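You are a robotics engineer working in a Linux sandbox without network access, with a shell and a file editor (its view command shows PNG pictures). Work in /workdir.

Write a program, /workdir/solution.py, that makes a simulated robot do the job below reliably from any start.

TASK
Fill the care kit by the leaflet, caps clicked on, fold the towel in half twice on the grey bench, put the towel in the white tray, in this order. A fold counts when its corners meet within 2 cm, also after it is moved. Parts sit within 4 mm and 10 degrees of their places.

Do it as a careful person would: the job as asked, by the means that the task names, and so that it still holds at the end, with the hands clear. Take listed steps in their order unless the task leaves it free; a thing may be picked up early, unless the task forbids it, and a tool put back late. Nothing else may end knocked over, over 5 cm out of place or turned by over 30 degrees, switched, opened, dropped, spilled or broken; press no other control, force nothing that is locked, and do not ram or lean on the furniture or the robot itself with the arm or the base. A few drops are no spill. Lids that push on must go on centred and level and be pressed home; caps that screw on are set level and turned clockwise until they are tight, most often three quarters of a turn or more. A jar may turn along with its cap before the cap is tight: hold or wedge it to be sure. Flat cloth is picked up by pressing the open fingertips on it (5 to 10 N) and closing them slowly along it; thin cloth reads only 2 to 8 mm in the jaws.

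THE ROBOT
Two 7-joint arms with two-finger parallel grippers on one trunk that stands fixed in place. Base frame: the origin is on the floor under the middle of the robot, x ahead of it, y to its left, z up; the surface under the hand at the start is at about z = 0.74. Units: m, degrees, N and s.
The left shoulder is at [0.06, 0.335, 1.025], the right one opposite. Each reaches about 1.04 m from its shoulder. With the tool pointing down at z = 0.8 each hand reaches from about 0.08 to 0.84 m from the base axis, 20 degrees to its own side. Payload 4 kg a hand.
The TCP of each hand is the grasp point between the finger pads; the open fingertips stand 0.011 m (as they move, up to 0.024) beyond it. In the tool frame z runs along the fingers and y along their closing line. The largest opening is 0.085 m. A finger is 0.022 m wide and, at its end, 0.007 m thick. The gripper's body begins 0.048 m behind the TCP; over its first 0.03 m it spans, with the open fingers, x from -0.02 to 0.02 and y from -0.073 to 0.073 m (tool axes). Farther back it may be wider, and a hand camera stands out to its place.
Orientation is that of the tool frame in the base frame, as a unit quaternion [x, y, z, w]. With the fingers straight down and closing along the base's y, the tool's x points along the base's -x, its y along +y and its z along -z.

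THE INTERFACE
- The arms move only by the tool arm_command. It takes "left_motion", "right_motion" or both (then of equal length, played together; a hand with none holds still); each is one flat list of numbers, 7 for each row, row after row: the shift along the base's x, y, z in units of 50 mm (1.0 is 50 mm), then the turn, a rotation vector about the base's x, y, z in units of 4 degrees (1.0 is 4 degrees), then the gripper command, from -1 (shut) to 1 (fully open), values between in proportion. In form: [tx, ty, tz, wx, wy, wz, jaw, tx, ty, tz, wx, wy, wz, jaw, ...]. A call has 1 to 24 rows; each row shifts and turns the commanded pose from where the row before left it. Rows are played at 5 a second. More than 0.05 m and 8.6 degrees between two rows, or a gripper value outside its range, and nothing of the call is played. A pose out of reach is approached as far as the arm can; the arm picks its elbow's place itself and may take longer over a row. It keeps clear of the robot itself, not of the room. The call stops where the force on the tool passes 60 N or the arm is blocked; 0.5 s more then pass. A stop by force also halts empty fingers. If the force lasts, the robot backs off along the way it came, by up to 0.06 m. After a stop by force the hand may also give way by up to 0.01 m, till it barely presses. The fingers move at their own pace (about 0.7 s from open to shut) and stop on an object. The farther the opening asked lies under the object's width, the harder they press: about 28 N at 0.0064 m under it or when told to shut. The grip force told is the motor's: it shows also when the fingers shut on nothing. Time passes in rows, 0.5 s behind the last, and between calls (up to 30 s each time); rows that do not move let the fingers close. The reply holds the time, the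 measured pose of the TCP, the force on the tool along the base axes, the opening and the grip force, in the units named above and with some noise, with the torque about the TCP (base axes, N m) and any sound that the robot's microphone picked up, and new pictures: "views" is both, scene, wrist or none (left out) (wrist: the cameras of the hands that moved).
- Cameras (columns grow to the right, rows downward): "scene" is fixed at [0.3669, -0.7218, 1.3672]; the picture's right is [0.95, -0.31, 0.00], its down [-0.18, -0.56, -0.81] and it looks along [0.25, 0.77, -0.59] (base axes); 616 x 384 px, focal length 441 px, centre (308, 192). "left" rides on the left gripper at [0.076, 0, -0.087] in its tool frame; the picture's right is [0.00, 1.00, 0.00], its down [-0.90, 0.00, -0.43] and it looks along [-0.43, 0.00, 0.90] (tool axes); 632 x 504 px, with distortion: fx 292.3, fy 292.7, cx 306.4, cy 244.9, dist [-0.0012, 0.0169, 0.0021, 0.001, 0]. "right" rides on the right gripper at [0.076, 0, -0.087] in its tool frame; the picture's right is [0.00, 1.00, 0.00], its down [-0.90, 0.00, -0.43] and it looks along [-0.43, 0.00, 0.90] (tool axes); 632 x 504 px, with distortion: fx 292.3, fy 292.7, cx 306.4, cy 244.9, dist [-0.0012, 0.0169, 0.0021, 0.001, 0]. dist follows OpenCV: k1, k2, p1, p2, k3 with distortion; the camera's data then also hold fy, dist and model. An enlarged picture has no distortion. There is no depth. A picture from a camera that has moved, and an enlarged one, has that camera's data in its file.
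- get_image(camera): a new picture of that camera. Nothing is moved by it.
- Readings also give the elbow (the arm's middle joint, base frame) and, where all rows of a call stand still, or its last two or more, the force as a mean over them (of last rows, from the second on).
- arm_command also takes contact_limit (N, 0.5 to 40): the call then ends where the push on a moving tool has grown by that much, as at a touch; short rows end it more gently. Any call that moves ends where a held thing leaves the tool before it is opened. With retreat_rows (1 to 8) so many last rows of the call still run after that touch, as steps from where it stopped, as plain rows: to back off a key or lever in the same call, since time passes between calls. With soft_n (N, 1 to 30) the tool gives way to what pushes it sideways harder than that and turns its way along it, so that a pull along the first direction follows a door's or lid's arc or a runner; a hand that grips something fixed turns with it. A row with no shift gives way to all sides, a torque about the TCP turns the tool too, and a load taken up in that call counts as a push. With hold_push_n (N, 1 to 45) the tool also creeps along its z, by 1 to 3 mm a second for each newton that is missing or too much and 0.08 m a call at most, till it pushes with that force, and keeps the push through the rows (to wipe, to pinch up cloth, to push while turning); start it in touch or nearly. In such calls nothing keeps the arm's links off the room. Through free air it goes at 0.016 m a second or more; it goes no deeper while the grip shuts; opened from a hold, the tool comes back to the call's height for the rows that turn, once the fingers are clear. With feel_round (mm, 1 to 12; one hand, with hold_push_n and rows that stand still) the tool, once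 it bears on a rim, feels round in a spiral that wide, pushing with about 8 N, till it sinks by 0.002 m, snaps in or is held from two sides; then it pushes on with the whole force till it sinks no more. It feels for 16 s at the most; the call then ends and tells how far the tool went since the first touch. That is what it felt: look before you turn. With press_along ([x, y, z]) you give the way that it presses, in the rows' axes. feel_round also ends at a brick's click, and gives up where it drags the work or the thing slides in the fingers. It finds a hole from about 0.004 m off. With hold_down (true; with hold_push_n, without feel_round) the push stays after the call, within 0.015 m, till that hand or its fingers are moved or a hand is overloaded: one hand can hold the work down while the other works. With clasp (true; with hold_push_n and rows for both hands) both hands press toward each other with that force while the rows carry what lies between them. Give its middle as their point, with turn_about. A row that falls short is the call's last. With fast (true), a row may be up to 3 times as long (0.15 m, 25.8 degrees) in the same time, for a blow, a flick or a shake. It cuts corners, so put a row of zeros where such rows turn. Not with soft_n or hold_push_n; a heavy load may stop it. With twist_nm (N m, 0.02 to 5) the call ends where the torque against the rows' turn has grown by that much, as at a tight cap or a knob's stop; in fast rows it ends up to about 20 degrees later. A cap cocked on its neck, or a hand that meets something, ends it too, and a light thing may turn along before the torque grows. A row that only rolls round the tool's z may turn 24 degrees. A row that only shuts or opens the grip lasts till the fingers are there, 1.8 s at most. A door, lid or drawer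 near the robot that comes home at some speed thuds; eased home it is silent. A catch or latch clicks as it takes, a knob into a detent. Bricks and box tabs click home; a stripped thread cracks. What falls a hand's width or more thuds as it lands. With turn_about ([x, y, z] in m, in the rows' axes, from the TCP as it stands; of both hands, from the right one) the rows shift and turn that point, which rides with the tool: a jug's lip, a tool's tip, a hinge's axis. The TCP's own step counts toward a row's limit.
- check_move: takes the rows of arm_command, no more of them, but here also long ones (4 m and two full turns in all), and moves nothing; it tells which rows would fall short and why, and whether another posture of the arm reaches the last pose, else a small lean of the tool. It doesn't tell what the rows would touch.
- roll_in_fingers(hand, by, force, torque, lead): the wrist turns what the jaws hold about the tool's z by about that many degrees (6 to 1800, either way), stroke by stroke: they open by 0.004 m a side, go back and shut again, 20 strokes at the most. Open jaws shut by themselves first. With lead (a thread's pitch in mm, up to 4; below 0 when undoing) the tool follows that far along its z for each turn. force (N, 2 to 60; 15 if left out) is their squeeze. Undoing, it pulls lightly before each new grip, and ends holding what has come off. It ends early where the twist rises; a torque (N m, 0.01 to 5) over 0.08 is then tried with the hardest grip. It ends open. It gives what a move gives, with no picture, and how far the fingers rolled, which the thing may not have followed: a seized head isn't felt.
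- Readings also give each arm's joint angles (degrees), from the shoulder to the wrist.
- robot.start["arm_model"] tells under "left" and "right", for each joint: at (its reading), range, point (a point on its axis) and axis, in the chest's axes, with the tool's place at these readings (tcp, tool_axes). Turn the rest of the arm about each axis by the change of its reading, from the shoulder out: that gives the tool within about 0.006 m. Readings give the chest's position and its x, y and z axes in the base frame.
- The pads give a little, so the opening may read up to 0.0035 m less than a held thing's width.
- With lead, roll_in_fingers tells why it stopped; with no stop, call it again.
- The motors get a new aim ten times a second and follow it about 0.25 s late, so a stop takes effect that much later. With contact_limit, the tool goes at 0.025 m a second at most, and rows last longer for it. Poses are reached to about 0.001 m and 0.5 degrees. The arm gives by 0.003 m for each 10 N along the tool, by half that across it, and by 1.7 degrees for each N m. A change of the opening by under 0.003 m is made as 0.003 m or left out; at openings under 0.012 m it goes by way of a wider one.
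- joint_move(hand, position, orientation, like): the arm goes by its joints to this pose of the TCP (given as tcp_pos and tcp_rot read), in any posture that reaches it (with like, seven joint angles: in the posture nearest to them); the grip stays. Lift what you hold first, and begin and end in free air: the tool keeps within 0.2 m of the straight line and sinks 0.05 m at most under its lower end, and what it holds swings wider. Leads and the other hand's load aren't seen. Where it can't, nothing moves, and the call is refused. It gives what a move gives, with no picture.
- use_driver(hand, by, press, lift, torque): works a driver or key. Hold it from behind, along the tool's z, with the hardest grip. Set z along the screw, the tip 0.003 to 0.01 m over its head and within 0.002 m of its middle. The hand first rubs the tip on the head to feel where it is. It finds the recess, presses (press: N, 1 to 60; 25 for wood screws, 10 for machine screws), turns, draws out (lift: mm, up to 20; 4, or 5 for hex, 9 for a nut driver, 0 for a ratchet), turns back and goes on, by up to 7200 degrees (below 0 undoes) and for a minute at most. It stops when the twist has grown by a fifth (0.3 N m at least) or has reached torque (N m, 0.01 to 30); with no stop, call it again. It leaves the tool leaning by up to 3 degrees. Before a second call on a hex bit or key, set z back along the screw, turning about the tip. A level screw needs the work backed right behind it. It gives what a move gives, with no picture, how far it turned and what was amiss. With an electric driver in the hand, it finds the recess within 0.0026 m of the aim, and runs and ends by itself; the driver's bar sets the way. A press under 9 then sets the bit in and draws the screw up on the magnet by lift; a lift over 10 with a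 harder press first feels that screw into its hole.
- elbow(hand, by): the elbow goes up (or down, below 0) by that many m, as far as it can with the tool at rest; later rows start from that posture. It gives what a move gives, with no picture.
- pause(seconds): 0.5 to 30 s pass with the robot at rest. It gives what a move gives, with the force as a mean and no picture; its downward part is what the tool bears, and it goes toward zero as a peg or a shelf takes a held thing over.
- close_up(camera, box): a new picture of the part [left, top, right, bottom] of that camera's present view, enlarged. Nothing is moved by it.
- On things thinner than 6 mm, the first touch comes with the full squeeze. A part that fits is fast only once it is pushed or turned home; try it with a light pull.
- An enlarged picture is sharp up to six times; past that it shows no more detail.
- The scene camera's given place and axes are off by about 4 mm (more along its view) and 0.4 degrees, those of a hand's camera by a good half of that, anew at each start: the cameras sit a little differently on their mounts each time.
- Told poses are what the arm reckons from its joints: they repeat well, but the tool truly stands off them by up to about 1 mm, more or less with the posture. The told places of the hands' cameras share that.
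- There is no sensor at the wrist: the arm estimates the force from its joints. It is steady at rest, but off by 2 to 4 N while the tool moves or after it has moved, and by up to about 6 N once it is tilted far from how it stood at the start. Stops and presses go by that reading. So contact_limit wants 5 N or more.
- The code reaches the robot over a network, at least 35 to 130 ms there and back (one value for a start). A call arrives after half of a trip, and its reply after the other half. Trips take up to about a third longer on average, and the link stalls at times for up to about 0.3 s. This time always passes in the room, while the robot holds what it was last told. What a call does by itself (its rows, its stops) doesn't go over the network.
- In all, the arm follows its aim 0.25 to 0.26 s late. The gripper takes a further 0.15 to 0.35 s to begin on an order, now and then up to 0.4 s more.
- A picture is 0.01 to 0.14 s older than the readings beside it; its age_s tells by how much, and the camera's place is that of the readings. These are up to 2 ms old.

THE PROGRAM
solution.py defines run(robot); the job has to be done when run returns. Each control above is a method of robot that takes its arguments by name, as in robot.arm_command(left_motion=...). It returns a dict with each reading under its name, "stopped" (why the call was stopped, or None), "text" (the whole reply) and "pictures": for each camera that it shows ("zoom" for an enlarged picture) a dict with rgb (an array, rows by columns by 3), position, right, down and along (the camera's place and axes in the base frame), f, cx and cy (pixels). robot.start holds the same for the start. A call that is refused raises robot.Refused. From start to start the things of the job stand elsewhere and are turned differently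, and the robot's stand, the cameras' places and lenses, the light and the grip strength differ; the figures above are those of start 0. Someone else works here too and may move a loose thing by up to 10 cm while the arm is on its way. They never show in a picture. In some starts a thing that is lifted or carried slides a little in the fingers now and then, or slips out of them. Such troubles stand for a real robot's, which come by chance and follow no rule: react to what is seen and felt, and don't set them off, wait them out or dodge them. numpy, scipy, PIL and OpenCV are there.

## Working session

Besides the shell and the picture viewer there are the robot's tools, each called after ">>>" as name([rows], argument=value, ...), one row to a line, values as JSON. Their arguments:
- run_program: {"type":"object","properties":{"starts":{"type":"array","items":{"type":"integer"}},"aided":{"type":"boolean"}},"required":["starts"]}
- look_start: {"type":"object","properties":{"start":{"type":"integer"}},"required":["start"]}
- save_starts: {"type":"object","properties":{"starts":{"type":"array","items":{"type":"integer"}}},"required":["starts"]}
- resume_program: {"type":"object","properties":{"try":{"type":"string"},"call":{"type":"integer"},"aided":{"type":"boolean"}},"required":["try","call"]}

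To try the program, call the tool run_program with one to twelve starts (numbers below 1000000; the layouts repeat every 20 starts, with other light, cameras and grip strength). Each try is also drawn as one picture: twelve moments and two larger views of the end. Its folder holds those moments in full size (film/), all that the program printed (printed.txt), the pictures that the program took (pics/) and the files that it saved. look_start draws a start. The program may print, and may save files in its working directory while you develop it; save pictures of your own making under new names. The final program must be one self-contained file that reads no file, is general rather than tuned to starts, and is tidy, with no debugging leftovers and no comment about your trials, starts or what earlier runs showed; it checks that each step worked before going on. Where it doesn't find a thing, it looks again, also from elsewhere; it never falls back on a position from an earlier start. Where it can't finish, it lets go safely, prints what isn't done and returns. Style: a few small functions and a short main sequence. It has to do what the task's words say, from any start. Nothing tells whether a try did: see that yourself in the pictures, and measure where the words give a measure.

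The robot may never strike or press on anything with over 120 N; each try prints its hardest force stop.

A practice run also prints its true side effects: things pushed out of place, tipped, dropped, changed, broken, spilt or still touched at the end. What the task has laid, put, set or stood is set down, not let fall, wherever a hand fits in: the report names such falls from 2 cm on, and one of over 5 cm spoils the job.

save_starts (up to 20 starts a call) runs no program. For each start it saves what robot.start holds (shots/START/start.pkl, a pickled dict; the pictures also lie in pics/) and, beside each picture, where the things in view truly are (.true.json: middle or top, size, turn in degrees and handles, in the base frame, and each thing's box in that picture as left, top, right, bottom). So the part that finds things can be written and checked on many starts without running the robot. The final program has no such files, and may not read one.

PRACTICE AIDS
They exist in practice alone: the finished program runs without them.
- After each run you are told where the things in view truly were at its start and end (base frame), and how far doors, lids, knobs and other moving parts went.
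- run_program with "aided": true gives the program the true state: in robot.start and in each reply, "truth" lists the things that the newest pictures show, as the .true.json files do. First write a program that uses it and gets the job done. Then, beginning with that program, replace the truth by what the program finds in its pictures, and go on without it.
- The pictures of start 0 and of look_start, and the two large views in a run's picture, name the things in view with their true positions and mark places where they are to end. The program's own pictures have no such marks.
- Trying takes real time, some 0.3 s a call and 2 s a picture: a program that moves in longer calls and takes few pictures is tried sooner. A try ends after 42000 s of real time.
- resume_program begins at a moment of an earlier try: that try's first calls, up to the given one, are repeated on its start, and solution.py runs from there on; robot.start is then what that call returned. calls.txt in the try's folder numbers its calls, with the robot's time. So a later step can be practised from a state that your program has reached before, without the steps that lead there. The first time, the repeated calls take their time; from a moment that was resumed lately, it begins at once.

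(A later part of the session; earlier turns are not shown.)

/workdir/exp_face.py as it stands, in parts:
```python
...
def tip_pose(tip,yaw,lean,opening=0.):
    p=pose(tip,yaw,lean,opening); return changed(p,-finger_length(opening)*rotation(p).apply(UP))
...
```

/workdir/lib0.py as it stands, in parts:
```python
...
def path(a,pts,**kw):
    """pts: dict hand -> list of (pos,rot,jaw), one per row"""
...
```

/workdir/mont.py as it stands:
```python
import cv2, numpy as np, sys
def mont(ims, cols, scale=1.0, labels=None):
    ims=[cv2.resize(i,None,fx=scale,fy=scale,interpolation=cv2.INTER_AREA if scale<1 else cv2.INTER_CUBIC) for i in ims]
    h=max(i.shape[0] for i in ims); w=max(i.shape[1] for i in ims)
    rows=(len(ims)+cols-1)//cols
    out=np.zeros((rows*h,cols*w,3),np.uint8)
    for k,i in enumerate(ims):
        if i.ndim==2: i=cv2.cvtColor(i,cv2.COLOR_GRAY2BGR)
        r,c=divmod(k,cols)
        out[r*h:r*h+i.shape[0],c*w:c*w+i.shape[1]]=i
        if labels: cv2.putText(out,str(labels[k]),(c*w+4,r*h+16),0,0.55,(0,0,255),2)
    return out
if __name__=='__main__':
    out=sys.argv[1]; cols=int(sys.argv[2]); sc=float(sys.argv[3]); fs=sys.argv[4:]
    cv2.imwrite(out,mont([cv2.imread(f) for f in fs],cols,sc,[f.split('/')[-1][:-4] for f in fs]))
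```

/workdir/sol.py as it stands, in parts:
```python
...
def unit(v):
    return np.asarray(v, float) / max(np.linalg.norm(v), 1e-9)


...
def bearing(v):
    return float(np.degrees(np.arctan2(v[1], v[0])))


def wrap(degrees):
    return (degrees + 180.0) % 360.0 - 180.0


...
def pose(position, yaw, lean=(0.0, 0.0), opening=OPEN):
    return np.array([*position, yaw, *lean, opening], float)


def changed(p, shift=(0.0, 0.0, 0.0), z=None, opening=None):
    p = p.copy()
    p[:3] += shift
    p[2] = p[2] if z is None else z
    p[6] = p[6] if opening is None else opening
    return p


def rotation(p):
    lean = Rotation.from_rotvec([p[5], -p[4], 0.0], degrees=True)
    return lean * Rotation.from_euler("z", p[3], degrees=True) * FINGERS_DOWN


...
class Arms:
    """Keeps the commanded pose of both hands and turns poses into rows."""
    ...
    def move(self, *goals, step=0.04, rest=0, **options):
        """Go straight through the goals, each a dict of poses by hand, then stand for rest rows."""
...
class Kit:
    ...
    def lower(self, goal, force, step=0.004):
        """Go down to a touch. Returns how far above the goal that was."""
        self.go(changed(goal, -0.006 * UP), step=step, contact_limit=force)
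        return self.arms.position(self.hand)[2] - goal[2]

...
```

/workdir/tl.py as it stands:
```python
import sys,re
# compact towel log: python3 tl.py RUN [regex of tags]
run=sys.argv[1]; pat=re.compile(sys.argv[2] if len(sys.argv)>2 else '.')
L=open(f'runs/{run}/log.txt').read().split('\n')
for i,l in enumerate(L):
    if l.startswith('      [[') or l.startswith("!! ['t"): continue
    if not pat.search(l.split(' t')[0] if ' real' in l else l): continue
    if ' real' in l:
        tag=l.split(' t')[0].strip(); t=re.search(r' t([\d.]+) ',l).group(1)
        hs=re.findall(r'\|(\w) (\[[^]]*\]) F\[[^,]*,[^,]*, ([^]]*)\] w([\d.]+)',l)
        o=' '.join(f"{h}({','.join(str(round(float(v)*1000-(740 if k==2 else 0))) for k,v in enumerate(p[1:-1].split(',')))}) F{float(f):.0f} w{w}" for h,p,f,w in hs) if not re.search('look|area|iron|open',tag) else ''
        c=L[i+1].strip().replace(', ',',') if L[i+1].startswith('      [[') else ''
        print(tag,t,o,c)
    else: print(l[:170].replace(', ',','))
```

>>> resume_program(try="034_start10", call=44, aided=true)

```text
start 10: the program ran to its end; ended at 136 s after 16 calls; force stops 0; side effects: none; picture: runs/035_start10/film.png
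truly, at the start (base frame, m): white tray middle [0.36, -0.478, 0.751], turned 17.0 degrees; lens mist bottle middle [0.416, -0.457, 0.781], turned 17.0 degrees; black dust blower middle [0.308, -0.492, 0.79], turned 17.0 degrees; anti-fog dropper middle [0.32, -0.551, 0.774], turned 17.0 degrees; seal grease pot middle [0.377, -0.533, 0.761], turned 17.0 degrees; purple lens brush middle [0.434, -0.516, 0.773], turned 17.0 degrees; yellow swab tube middle [0.366, -0.472, 0.775], turned 17.0 degrees; blue mist cap middle [0.33, -0.606, 0.756], turned 17.0 degrees; green dropper cap middle [0.458, -0.567, 0.754], turned 17.0 degrees; orange grease lid middle [0.375, -0.593, 0.749], turned 17.0 degrees; purple brush cap middle [0.42, -0.579, 0.757], turned 17.0 degrees; towel middle [0.396, -0.045, 0.769], its own corners [[0.502, -0.066, 0.744], [0.443, 0.029, 0.741], [0.315, -0.055, 0.741], [0.375, -0.122, 0.741]], 28% lying open; grey bench top [0.598, -0.386, 0.74], turned 90.0 degrees; white tray top [0.376, -0.531, 0.744], turned 17.0 degrees; teal t-shirt middle [0.607, -0.906, 0.772], its own corners (two of the hem, then the upper outer ends) [[0.593, -0.821, 0.742], [0.611, -0.898, 0.741], [0.509, -0.954, 0.741], [0.681, -0.849, 0.741]], the middle of its top edge [0.579, -0.996, 0.742], 21% lying open; care kit leaflet middle [0.721, -0.254, 0.873], turned -98.0 degrees
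truly, at the end (base frame, m): white tray middle [0.36, -0.478, 0.751], turned 17.0 degrees; lens mist bottle middle [0.416, -0.457, 0.781], turned 17.0 degrees; black dust blower middle [0.308, -0.492, 0.79], turned 17.0 degrees; anti-fog dropper middle [0.32, -0.551, 0.774], turned 17.0 degrees; seal grease pot middle [0.377, -0.533, 0.761], turned 17.0 degrees; purple lens brush middle [0.434, -0.516, 0.773], turned 17.0 degrees; yellow swab tube middle [0.366, -0.472, 0.775], turned 17.0 degrees; blue mist cap middle [0.33, -0.606, 0.756], turned 17.0 degrees; green dropper cap middle [0.458, -0.567, 0.754], turned 17.0 degrees; orange grease lid middle [0.375, -0.593, 0.749], turned 17.0 degrees; purple brush cap middle [0.42, -0.579, 0.757], turned 17.0 degrees; towel middle [0.479, 0.062, 0.746], its own corners [[0.554, -0.016, 0.759], [0.53, -0.007, 0.764], [0.54, -0.012, 0.741], [0.538, -0.008, 0.744]], 27% lying open; grey bench top [0.598, -0.386, 0.74], turned 90.0 degrees; white tray top [0.376, -0.531, 0.744], turned 17.0 degrees; care kit leaflet middle [0.721, -0.254, 0.873], turned -98.0 degrees
```

```bash
cd /workdir; r=$(ls runs | tail -1); python3 tl.py $r | cut -c1-220 | sed 's/ r([^)]*) F[^ ]* w[0-9.]*//'; ls runs/$r/pics | grep png | tr '\n' ' '; python3 mont.py viz/a.png 3 0.75 $(ls runs/$r/pics/*.png | grep -v 'right\|000_')
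```

```text
45,30,35,18,24
start 105.7 l(390,66,353) F0 w85.1 [[538,196,3],[544,196,2],[558,-100,2],[556,-96,5]] 0.5 0.767
press 111.0 l(477,136,13) F7 w85.6 [[548,195,15],[542,197,3],[556,-99,2],[554,-96,4]] 0.5 0.763
dragged 113.6 l(477,230,13) F5 w85.6 [[552,285,15],[545,286,-6],[540,-12,2],[538,-9,4]] 0.49 0.763
under 121.1 l(505,256,7) F0 w61.6 [[558,286,-1],[545,275,-20],[540,-12,2],[538,-8,4]] 0.5 0.763
gripped 124.0 l(505,272,36) F-0 w2.9 [[564,282,15],[541,278,24],[540,-12,2],[538,-8,4]] 0.5 0.769
top 127.2 l(499,126,132) F1 w2.9 [[561,120,128],[538,130,125],[540,-12,2],[538,-8,4]] 0.33 0.868
over 130.4 l(494,1,37) F1 w2.9 [[550,-16,19],[533,7,34],[540,-12,1],[538,-8,5]] 0.27 0.775
off 134.2 l(494,-22,130) F0 w17.6 [[554,-16,19],[530,-7,24],[540,-12,1],[538,-8,4]] 0.27 0.774
fold2 136.2 l(432,66,351) F1 w85.1 [[554,-16,19],[530,-7,24],[540,-12,1],[538,-8,4]] 0.27 0.774
061_left.png 061_right.png 066_left.png 069_left.png 071_left.png 074_zoom.png 075_left.png 076_zoom.png 078_left.png 080_zoom.png 081_left.png 081_right.png 
```

View /workdir/viz/a.png

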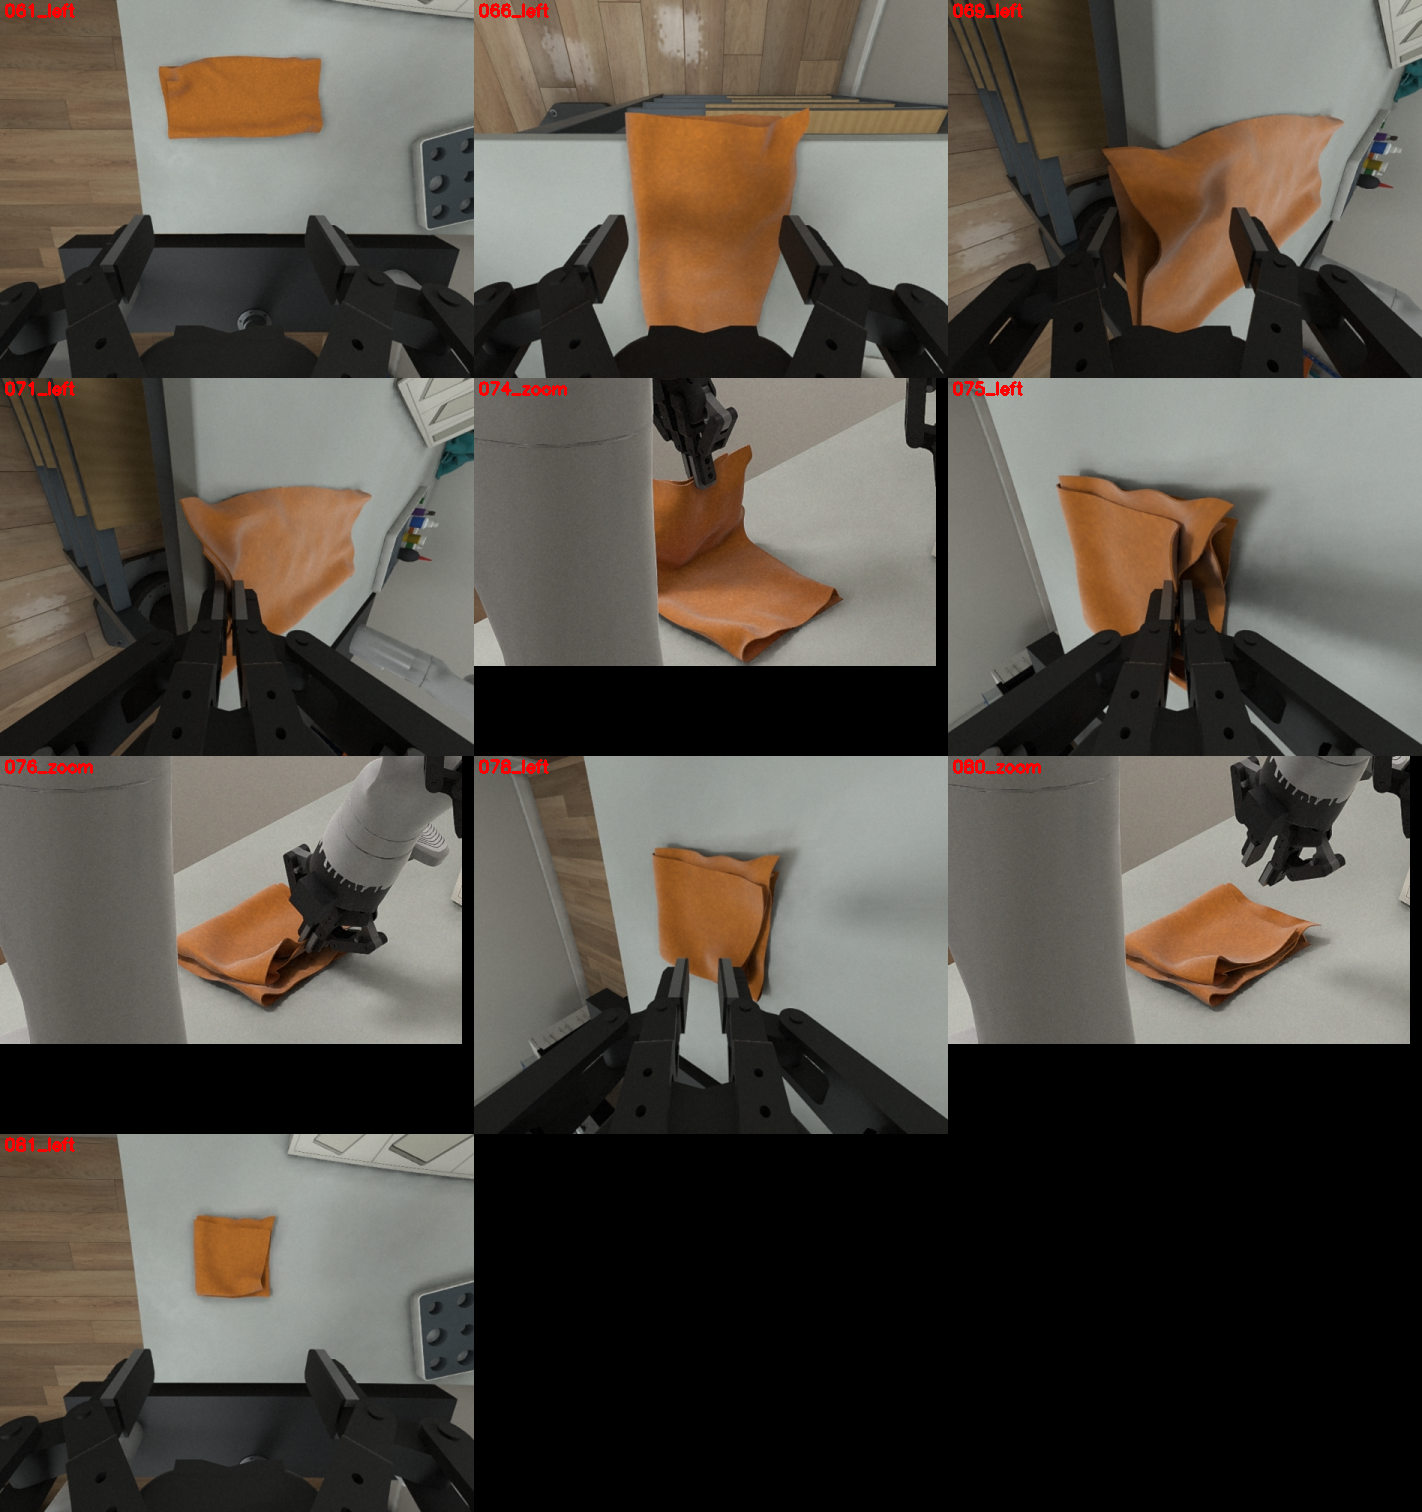

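```bash
cd /workdir
python3 - <<'EOF'
import cv2,numpy as np
T=[]
for s in range(20):
    im=cv2.imread(f'/workdir/shots/{s}/pics/000_scene.png')[20:290,40:420]; im=cv2.resize(im,None,fx=.75,fy=.75,interpolation=cv2.INTER_AREA); cv2.putText(im,str(s),(3,18),0,.6,(0,0,255),2); T.append(im)
cv2.imwrite('/workdir/viz/a.png',np.vstack([np.hstack(T[i:i+5]) for i in range(0,20,5)]))
EOF
cat > exp_reach.py <<'EOF'
import sys; sys.path.insert(0,'/workdir')
from exp_face import *
def rows(a,b,n=6):
    out=[];last=a
    for p in np.linspace(a,b,n+1)[1:]:
        out+=[*(p[:3]-last[:3])/0.05,*(rotation(p)*rotation(last).inv()).as_rotvec(degrees=True)/4,0.]; last=p
    return [float(v) for v in out]
def run(robot):
    arms=Arms(robot); arms.move({'left':pose([0.42,0.5,1.05],180),'right':pose([0.4,-0.2,1.0],180)},step=0.05)
    for xf in(0.202,0.252,0.302):
      for y in(-0.08,0.0,0.08,0.16):
        o=[]
        for yaw in(270,90):
         for tilt,side in((45,0),(35,0),(35,25),(45,25),(35,45)):
            t=np.radians(tilt); R=Rotation.from_rotvec([0,-tilt,0],degrees=True)*Rotation.from_rotvec([side,0,0],degrees=True)*Rotation.from_euler('z',yaw,degrees=True)*FINGERS_DOWN
            ax=R.apply(UP); lean=unit(ax[:2])*np.degrees(np.arccos(-ax[2])); rest=rotation(pose(UP,0.,lean)).inv()*R; yw=yaw+wrap(-bearing(rest.apply([1.,0,0]))-yaw)
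            g=tip_pose(np.array([xf-0.02,y,0.73]),yw,lean,0.06); a=arms.pose['right']; m=changed(g,0.12*UP)
            r=robot.check_move(right_motion=rows(a,m)+rows(m,g,3)); tx=r['text']
            if len(o)==0 and y==0.0: dev.log(tx[:300].replace('\n',' '))
            import re
            o.append('ok' if 'short' not in tx or 'no row' in tx.lower() else 'X:'+re.sub(r'\s+',' ',tx)[:0]); open('full.txt','a').write(f'{xf} {y} {yaw} {tilt} {side} {tx[:400]}'.replace('\n',' ')+'\n')
        dev.log(xf,y,o)
EOF
cp exp_reach.py solution.py
```

```text
(no output)
```

View /workdir/viz/a.png

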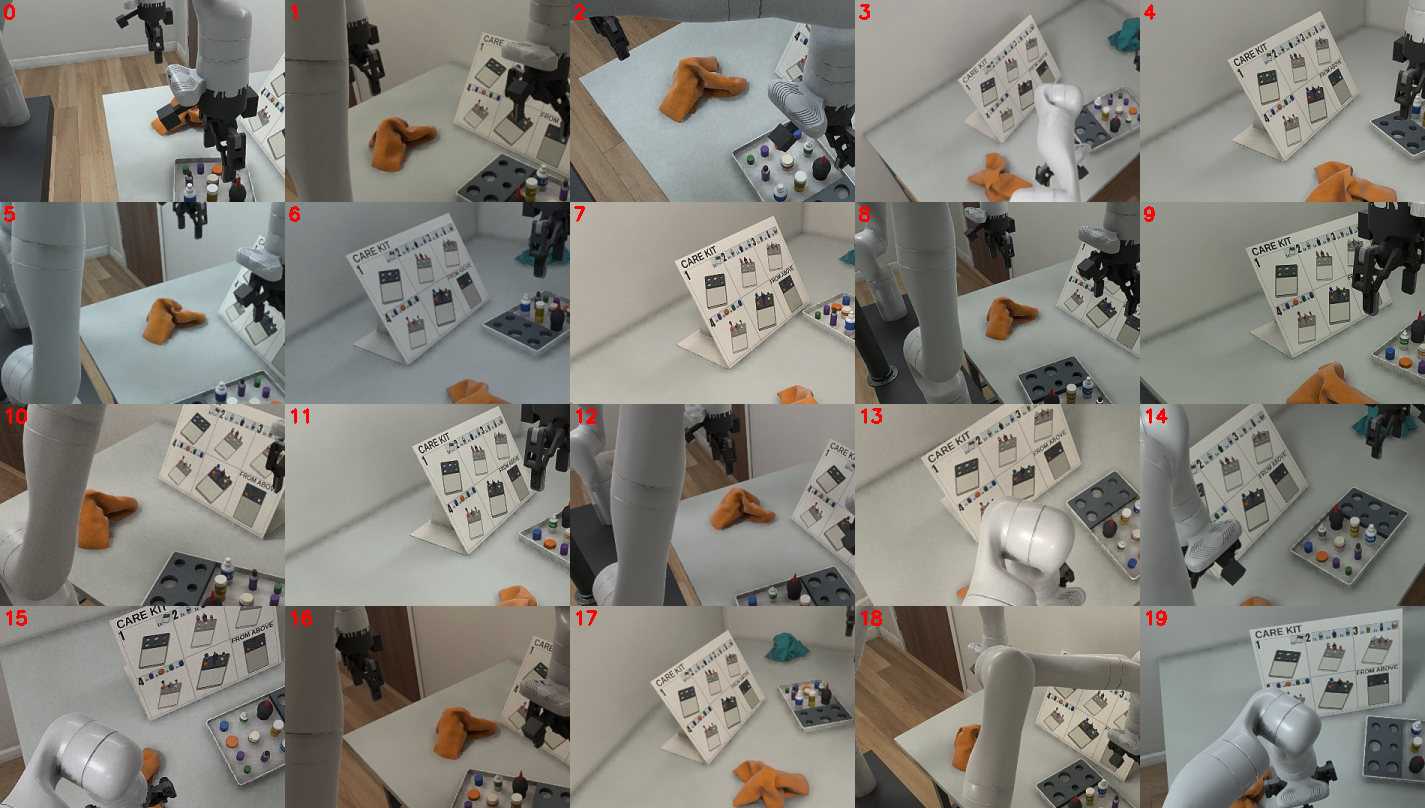

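>>> run_program(starts=[10], aided=true)

```text
start 10: the program ran to its end; ended at 11 s after 121 calls; force stops 0; side effects: none; picture: runs/036_start10/film.png
truly, at the start (base frame, m): white tray middle [0.36, -0.478, 0.751], turned 17.0 degrees; lens mist bottle middle [0.416, -0.457, 0.781], turned 17.0 degrees; black dust blower middle [0.308, -0.492, 0.79], turned 17.0 degrees; anti-fog dropper middle [0.32, -0.551, 0.774], turned 17.0 degrees; seal grease pot middle [0.377, -0.533, 0.761], turned 17.0 degrees; purple lens brush middle [0.434, -0.516, 0.773], turned 17.0 degrees; yellow swab tube middle [0.366, -0.472, 0.775], turned 17.0 degrees; blue mist cap middle [0.33, -0.606, 0.756], turned 17.0 degrees; green dropper cap middle [0.458, -0.567, 0.754], turned 17.0 degrees; orange grease lid middle [0.375, -0.593, 0.749], turned 17.0 degrees; purple brush cap middle [0.42, -0.579, 0.757], turned 17.0 degrees; towel middle [0.396, -0.045, 0.769], its own corners [[0.502, -0.066, 0.744], [0.443, 0.029, 0.741], [0.315, -0.055, 0.741], [0.375, -0.122, 0.741]], 28% lying open; grey bench top [0.598, -0.386, 0.74], turned 90.0 degrees; white tray top [0.376, -0.531, 0.744], turned 17.0 degrees; teal t-shirt middle [0.607, -0.906, 0.772], its own corners (two of the hem, then the upper outer ends) [[0.593, -0.821, 0.742], [0.611, -0.898, 0.741], [0.509, -0.954, 0.741], [0.681, -0.849, 0.741]], the middle of its top edge [0.579, -0.996, 0.742], 21% lying open; care kit leaflet middle [0.721, -0.254, 0.873], turned -98.0 degrees
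truly, at the end (base frame, m): white tray middle [0.36, -0.478, 0.751], turned 17.0 degrees; lens mist bottle middle [0.416, -0.457, 0.781], turned 17.0 degrees; black dust blower middle [0.308, -0.492, 0.79], turned 17.0 degrees; anti-fog dropper middle [0.32, -0.551, 0.774], turned 17.0 degrees; seal grease pot middle [0.377, -0.533, 0.761], turned 17.0 degrees; purple lens brush middle [0.434, -0.516, 0.773], turned 17.0 degrees; yellow swab tube middle [0.366, -0.472, 0.775], turned 17.0 degrees; blue mist cap middle [0.33, -0.606, 0.756], turned 17.0 degrees; green dropper cap middle [0.458, -0.567, 0.754], turned 17.0 degrees; orange grease lid middle [0.375, -0.593, 0.749], turned 17.0 degrees; purple brush cap middle [0.42, -0.579, 0.757], turned 17.0 degrees; towel middle [0.396, -0.045, 0.769], its own corners [[0.502, -0.066, 0.744], [0.443, 0.029, 0.741], [0.315, -0.055, 0.741], [0.375, -0.122, 0.741]], 28% lying open; grey bench top [0.598, -0.386, 0.74], turned 90.0 degrees; white tray top [0.376, -0.531, 0.744], turned 17.0 degrees; care kit leaflet middle [0.721, -0.254, 0.873], turned -98.0 degrees
```

```bash
cd /workdir; r=$(ls runs | tail -1); cat runs/$r/log.txt | cut -c1-300; cut -d' ' -f6- runs/$r/full.txt | sed 's/[0-9.]\+/N/g' | cut -c1-200 | sort | uniq -c | sort -rn | head -6
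```

```text
0.202 -0.08 ['X:', 'X:', 'X:', 'X:', 'X:', 'X:', 'X:', 'X:', 'X:', 'X:']
right hand would fall short: row 6, 7, 8, 9 (row 6: the arm would meet the robot's body; short by 0.044 m and 13.0 degrees; no clear posture reaches the last pose from here)
0.202 0.0 ['X:', 'X:', 'X:', 'X:', 'X:', 'X:', 'X:', 'X:', 'X:', 'X:']
0.202 0.08 ['X:', 'X:', 'X:', 'X:', 'X:', 'X:', 'X:', 'X:', 'X:', 'X:']
0.202 0.16 ['X:', 'X:', 'X:', 'X:', 'X:', 'X:', 'X:', 'X:', 'X:', 'X:']
0.252 -0.08 ['X:', 'X:', 'X:', 'X:', 'X:', 'X:', 'X:', 'X:', 'X:', 'X:']
right hand would fall short: row 6, 7, 8, 9 (row 6: the arm would meet the robot's body; short by 0.009 m and 3.0 degrees; no clear posture reaches the last pose from here)
0.252 0.0 ['X:', 'X:', 'X:', 'X:', 'X:', 'X:', 'X:', 'X:', 'X:', 'X:']
0.252 0.08 ['X:', 'X:', 'X:', 'X:', 'X:', 'X:', 'X:', 'X:', 'X:', 'X:']
0.252 0.16 ['X:', 'X:', 'X:', 'X:', 'X:', 'X:', 'X:', 'X:', 'X:', 'X:']
0.302 -0.08 ['ok', 'ok', 'X:', 'X:', 'X:', 'X:', 'X:', 'X:', 'X:', 'X:']
every row is in reach
0.302 0.0 ['ok', 'ok', 'X:', 'X:', 'X:', 'X:', 'X:', 'X:', 'X:', 'X:']
0.302 0.08 ['ok', 'ok', 'ok', 'ok', 'X:', 'X:', 'X:', 'ok', 'X:', 'X:']
0.302 0.16 ['ok', 'ok', 'ok', 'ok', 'ok', 'X:', 'X:', 'ok', 'ok', 'ok']
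     18 right hand would fall short: row N, N, N, N, N, N (row N: joint N at its end (N is at the shoulder); short by N m and N degrees; no clear posture reaches the last pose from here)
     17 every row is in reach
     15 right hand would fall short: row N (row N: the arm would meet the robot's body; short by N m and N degrees; no clear posture reaches the last pose from here)
     12 right hand would fall short: row N, N, N, N (row N: the arm would meet the robot's body; short by N m and N degrees; no clear posture reaches the last pose from here)
     10 right hand would fall short: row N, N, N, N, N (row N: joint N at its end (N is at the shoulder); short by N m and N degrees; no clear posture reaches the last pose from here; it does with the tool tu
      7 right hand would fall short: row N, N, N, N, N, N (row N: joint N at its end (N is at the shoulder); short by N m and N degrees; no clear posture reaches the last pose from here; it does with the tool
```

```bash
cd /workdir && ls && wc -l src/*.py
```

```text
__pycache__
build.sh
cal011.pkl
dev.py
exp_face.py
exp_fold.py
exp_fold2.py
exp_grip.py
exp_kit1.py
exp_kit2.py
exp_lay.py
exp_pat.py
exp_reach.py
exp_rel.py
exp_towel1.py
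exp_towel2.py
exp_towel3.py
fake.py
jl.py
kd.py
kin.py
lib0.py
m1.py
m2.py
m3.py
m4.py
mont.py
old_c_towel1.py
old_c_towel2.py
pics
queue.txt
runs
shots
sol.py
solution.py
src
start0
t1.py
t2.py
t3.py
t4.py
t5.py
t6.py
tl.py
truth.py
v1.py
v2.py
viz
vz.py
  242 src/a_base.py
  543 src/b_kit.py
  337 src/c_towel.py
 1122 total
```

```bash
cd /workdir && cat src/a_base.py
```

```text
"""Fill the care kit, fold the towel twice and lay it in the tray."""
import cv2
import numpy as np
from scipy import ndimage
from scipy.optimize import least_squares
from scipy.spatial.transform import Rotation

HANDS = ("left", "right")
SIDE = {"left": 1.0, "right": -1.0}
SHOULDER = {"left": np.array([0.06, 0.335, 1.025]), "right": np.array([0.06, -0.335, 1.025])}
WRIST_TO_TCP = 0.31
ARM_FOLDED, ARM_REACH = 0.262, 0.715
OPEN = 0.085
CAMERA_IN_TOOL = np.array([0.076, 0.0, -0.087])
CAMERA_PITCH = 25.5
UP = np.array([0.0, 0.0, 1.0])
FINGERS_DOWN = Rotation.from_quat([0.0, 1.0, 0.0, 0.0])


class Failed(Exception):
    """A step of the job cannot be finished."""


# ---------------------------------------------------------------- geometry

def unit(v):
    return np.asarray(v, float) / max(np.linalg.norm(v), 1e-9)


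def heading(degrees):
    return np.array([np.cos(np.radians(degrees)), np.sin(np.radians(degrees))])


def bearing(v):
    return float(np.degrees(np.arctan2(v[1], v[0])))


def wrap(degrees):
    return (degrees + 180.0) % 360.0 - 180.0


def across(v):
    return np.array([-v[1], v[0]])


def at_height(xy, z):
    xy = np.asarray(xy, float)[..., :2]
    return np.concatenate([xy, np.broadcast_to(z, xy.shape[:-1])[..., None]], axis=-1)


# ---------------------------------------------------------------- motion
# A pose is [x, y, z, yaw, lean x, lean y, opening]. The yaw is not wrapped, so that it also
# says which way round the wrist turns; at 180 the camera is on the far side of the hand.
# The lean is the horizontal direction, in degrees, that the fingers point to.

def pose(position, yaw, lean=(0.0, 0.0), opening=OPEN):
    return np.array([*position, yaw, *lean, opening], float)


def changed(p, shift=(0.0, 0.0, 0.0), z=None, opening=None):
    p = p.copy()
    p[:3] += shift
    p[2] = p[2] if z is None else z
    p[6] = p[6] if opening is None else opening
    return p


def rotation(p):
    lean = Rotation.from_rotvec([p[5], -p[4], 0.0], degrees=True)
    return lean * Rotation.from_euler("z", p[3], degrees=True) * FINGERS_DOWN


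def finger_length(opening):
    """How far the fingertips stand beyond the TCP; the linkage pushes them out as it shuts."""
    return np.sqrt(0.0575 ** 2 - (opening / 2 - 0.0055) ** 2) - 0.033


def easy_yaw(hand, xy):
    """The yaw at which the last joint is in the middle of its range."""
    return 180.0 + bearing(np.asarray(xy)[:2] - SHOULDER[hand][:2])


def stretch(hand, p, shifts=0.0):
    """Distance from the shoulder to the wrist, also with the pose shifted."""
    return np.linalg.norm(p[:3] + shifts - WRIST_TO_TCP * rotation(p).apply(UP) - SHOULDER[hand], axis=-1)


def within_reach(hand, p, outward=None):
    """The pose, with the fingers leant away from the shoulder or toward it as far as the arm needs."""
    p = p.copy()
    outward = unit(p[:2] - SHOULDER[hand][:2]) if outward is None else outward
    for _ in range(45):
        p[4:6] += outward * (int(stretch(hand, p) > ARM_REACH) - int(stretch(hand, p) < ARM_FOLDED))
    return p


class Arms:
    """Keeps the commanded pose of both hands and turns poses into rows."""

    def __init__(self, robot):
        self.robot = robot
        self.reply = robot.start
        self.pose = {}
        for hand in HANDS:
            yaw = easy_yaw(hand, self.position(hand)) - SIDE[hand] * self.reply[hand + "_joint angles"][6]
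            self.pose[hand] = pose(self.position(hand), yaw, opening=min(self.width(hand), OPEN))
            self.sync(hand)

    def position(self, hand):
        return np.array(self.reply[hand + "_tcp_pos"])

    def force(self, hand):
        return np.array(self.reply[hand + "_force"])

    def width(self, hand):
        return self.reply[hand + "_gripper_width"]

    def sync(self, hand):
        """Take the measured pose as the commanded one."""
        old = self.pose[hand]
        turn = Rotation.from_quat(self.reply[hand + "_tcp_rot"])
        along = turn.apply(UP)
        lean = unit(along[:2]) * np.degrees(np.arccos(min(-along[2], 1.0)))
        rest = rotation(pose(UP, 0.0, lean)).inv() * turn
        yaw = -bearing(rest.apply([1.0, 0.0, 0.0]))
        self.pose[hand] = pose(self.position(hand), old[3] + wrap(yaw - old[3]), lean, old[6])

    def play(self, paths, **options):
        """Play one pose a row for each hand in paths. Returns why it stopped early, if it did."""
        count = len(next(iter(paths.values())))
        for first in range(0, count, 24):
            motions = {}
            for hand, path in paths.items():
                rows, last = [], self.pose[hand]
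                for p in path[first:first + 24]:
                    turn = (rotation(p) * rotation(last).inv()).as_rotvec(degrees=True)
                    rows += [*(p[:3] - last[:3]) / 0.05, *turn / 4, np.clip(2 * p[6] / OPEN - 1, -1, 1)]
                    last = p
                motions[hand + "_motion"] = [float(v) for v in rows]
            self.reply = self.robot.arm_command(**motions, **options)
            for hand, path in paths.items():
                self.pose[hand] = path[min(first + 24, count) - 1].copy()
            why = self.reply["stopped"] or ("fell short" if any(self.astray(hand) for hand in paths) else None)
            if why:
                for hand in paths:
                    self.sync(hand)
                return why
        return None

    def astray(self, hand):
        """Whether the hand is off its commanded pose without pressing on something."""
        turn = Rotation.from_quat(self.reply[hand + "_tcp_rot"]) * rotation(self.pose[hand]).inv()
        off = np.linalg.norm(self.position(hand) - self.pose[hand][:3]) > 0.008 or turn.magnitude() > np.radians(6)
        return off and np.linalg.norm(self.force(hand)) < 9

    def move(self, *goals, step=0.04, rest=0, **options):
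        """Go straight through the goals, each a dict of poses by hand, then stand for rest rows."""
        paths = {hand: [self.pose[hand]] for hand in goals[0]}
        for goal in goals:
            spans = [np.abs(goal[hand] - path[-1]) for hand, path in paths.items()]
            count = max(max(np.linalg.norm(s[:3]) / step, (s[3] + np.linalg.norm(s[4:6])) / 8.4) for s in spans)
            for hand, path in paths.items():
                path += list(np.linspace(path[-1], goal[hand], max(int(np.ceil(count - 1e-6)), 1) + 1)[1:])
        return self.play({hand: path[1:] + path[-1:] * rest for hand, path in paths.items()}, **options)

    def go(self, hand, *poses, **options):
        return self.move(*[{hand: p} for p in poses], **options)

    def picture(self, hand, box=None):
        if box is None:
            return self.robot.get_image(camera=hand)["pictures"][hand]
        return self.robot.close_up(camera=hand, box=[int(v) for v in box])["pictures"]["zoom"]


# ---------------------------------------------------------------- pictures

def project(picture, points):
    """Pixels of points in the base frame."""
    d = np.asarray(points, float) - picture["position"]
    depth = np.maximum(d @ picture["along"], 1e-3)
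    x, y = d @ picture["right"] / depth, d @ picture["down"] / depth
    if "dist" in picture:
        k1, k2, p1, p2, k3 = picture["dist"]
        r2 = np.minimum(x * x + y * y, 4.0)
        gain = 1 + r2 * (k1 + r2 * (k2 + r2 * k3))
        x, y = (x * gain + 2 * p1 * x * y + p2 * (r2 + 2 * x * x),
                y * gain + p1 * (r2 + 2 * y * y) + 2 * p2 * x * y)
    return np.stack([picture["cx"] + picture["f"] * x, picture["cy"] + picture.get("fy", picture["f"]) * y], axis=-1)


def sample(image, pixels, outside=0.0):
    """Values of an image at pixels (rows by columns by 2) that count from the picture's corner."""
    pixels = (pixels - 0.5).astype(np.float32)
    return cv2.remap(image, pixels[..., 0], pixels[..., 1], cv2.INTER_LINEAR,
                     borderMode=cv2.BORDER_CONSTANT, borderValue=[outside] * 4)


class Plan:
    """A square grid on a level plane; the first index runs along x, the second along y."""

    def __init__(self, centre, half, cell, z):
        self.cell, self.z = cell, z
        self.size = 2 * int(round(half / cell)) + 1
        self.origin = np.asarray(centre, float)[:2] - cell * (self.size // 2)
        self.points = at_height(self.place(np.moveaxis(np.indices((self.size, self.size)), 0, -1)), z)

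    def place(self, index):
        return self.origin + self.cell * np.asarray(index)

    def index(self, xy):
        return (np.asarray(xy)[..., :2] - self.origin) / self.cell

    def draw(self, picture, image, outside=0.0):
        return sample(image, project(picture, self.points), outside)


def bench_colour(picture):
    """The colour of the commonest plain, nearly grey surface in a picture."""
    rgb = cv2.GaussianBlur(picture["rgb"].astype(np.float32), (0, 0), 2)[::4, ::4].reshape(-1, 3) + 4
    tint = np.log(rgb[:, [0, 2]] / rgb[:, [1]])
    grey = (np.abs(tint).max(axis=1) < 0.28) & (rgb[:, 1] > 0.5 * np.percentile(rgb[:, 1], 90))
    if grey.sum() < 50:
        return np.full(3, 160.0)
    votes, *edges = np.histogram2d(*tint[grey].T, bins=56, range=[[-0.28, 0.28]] * 2)
    peak = np.unravel_index(ndimage.gaussian_filter(votes, 1.0).argmax(), votes.shape)
    mode = np.array([edge[k] + 0.005 for edge, k in zip(edges, peak)])
    return np.median(rgb[grey & (np.abs(tint - mode).max(axis=1) < 0.04)], axis=0)


def balanced(picture, white=None, blur=0.8):
    """The picture's colours relative to the bench's."""
    rgb = cv2.GaussianBlur(picture["rgb"].astype(np.float32), (0, 0), blur) + 4
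    return (rgb / (bench_colour(picture) if white is None else white)).astype(np.float32)


def view_pose(hand, target, distance, yaw, lean=0.0, off_axis=0.0, opening=OPEN):
    """A pose whose camera has the target off_axis degrees above the middle of its picture.
    The fingers lean toward the camera's side by lean degrees."""
    p = pose(UP, yaw, -lean * heading(yaw), opening)
    angle = np.radians(CAMERA_PITCH - off_axis)
    p[:3] = target - rotation(p).apply(CAMERA_IN_TOOL + distance * np.array([-np.sin(angle), 0.0, np.cos(angle)]))
    return p
```

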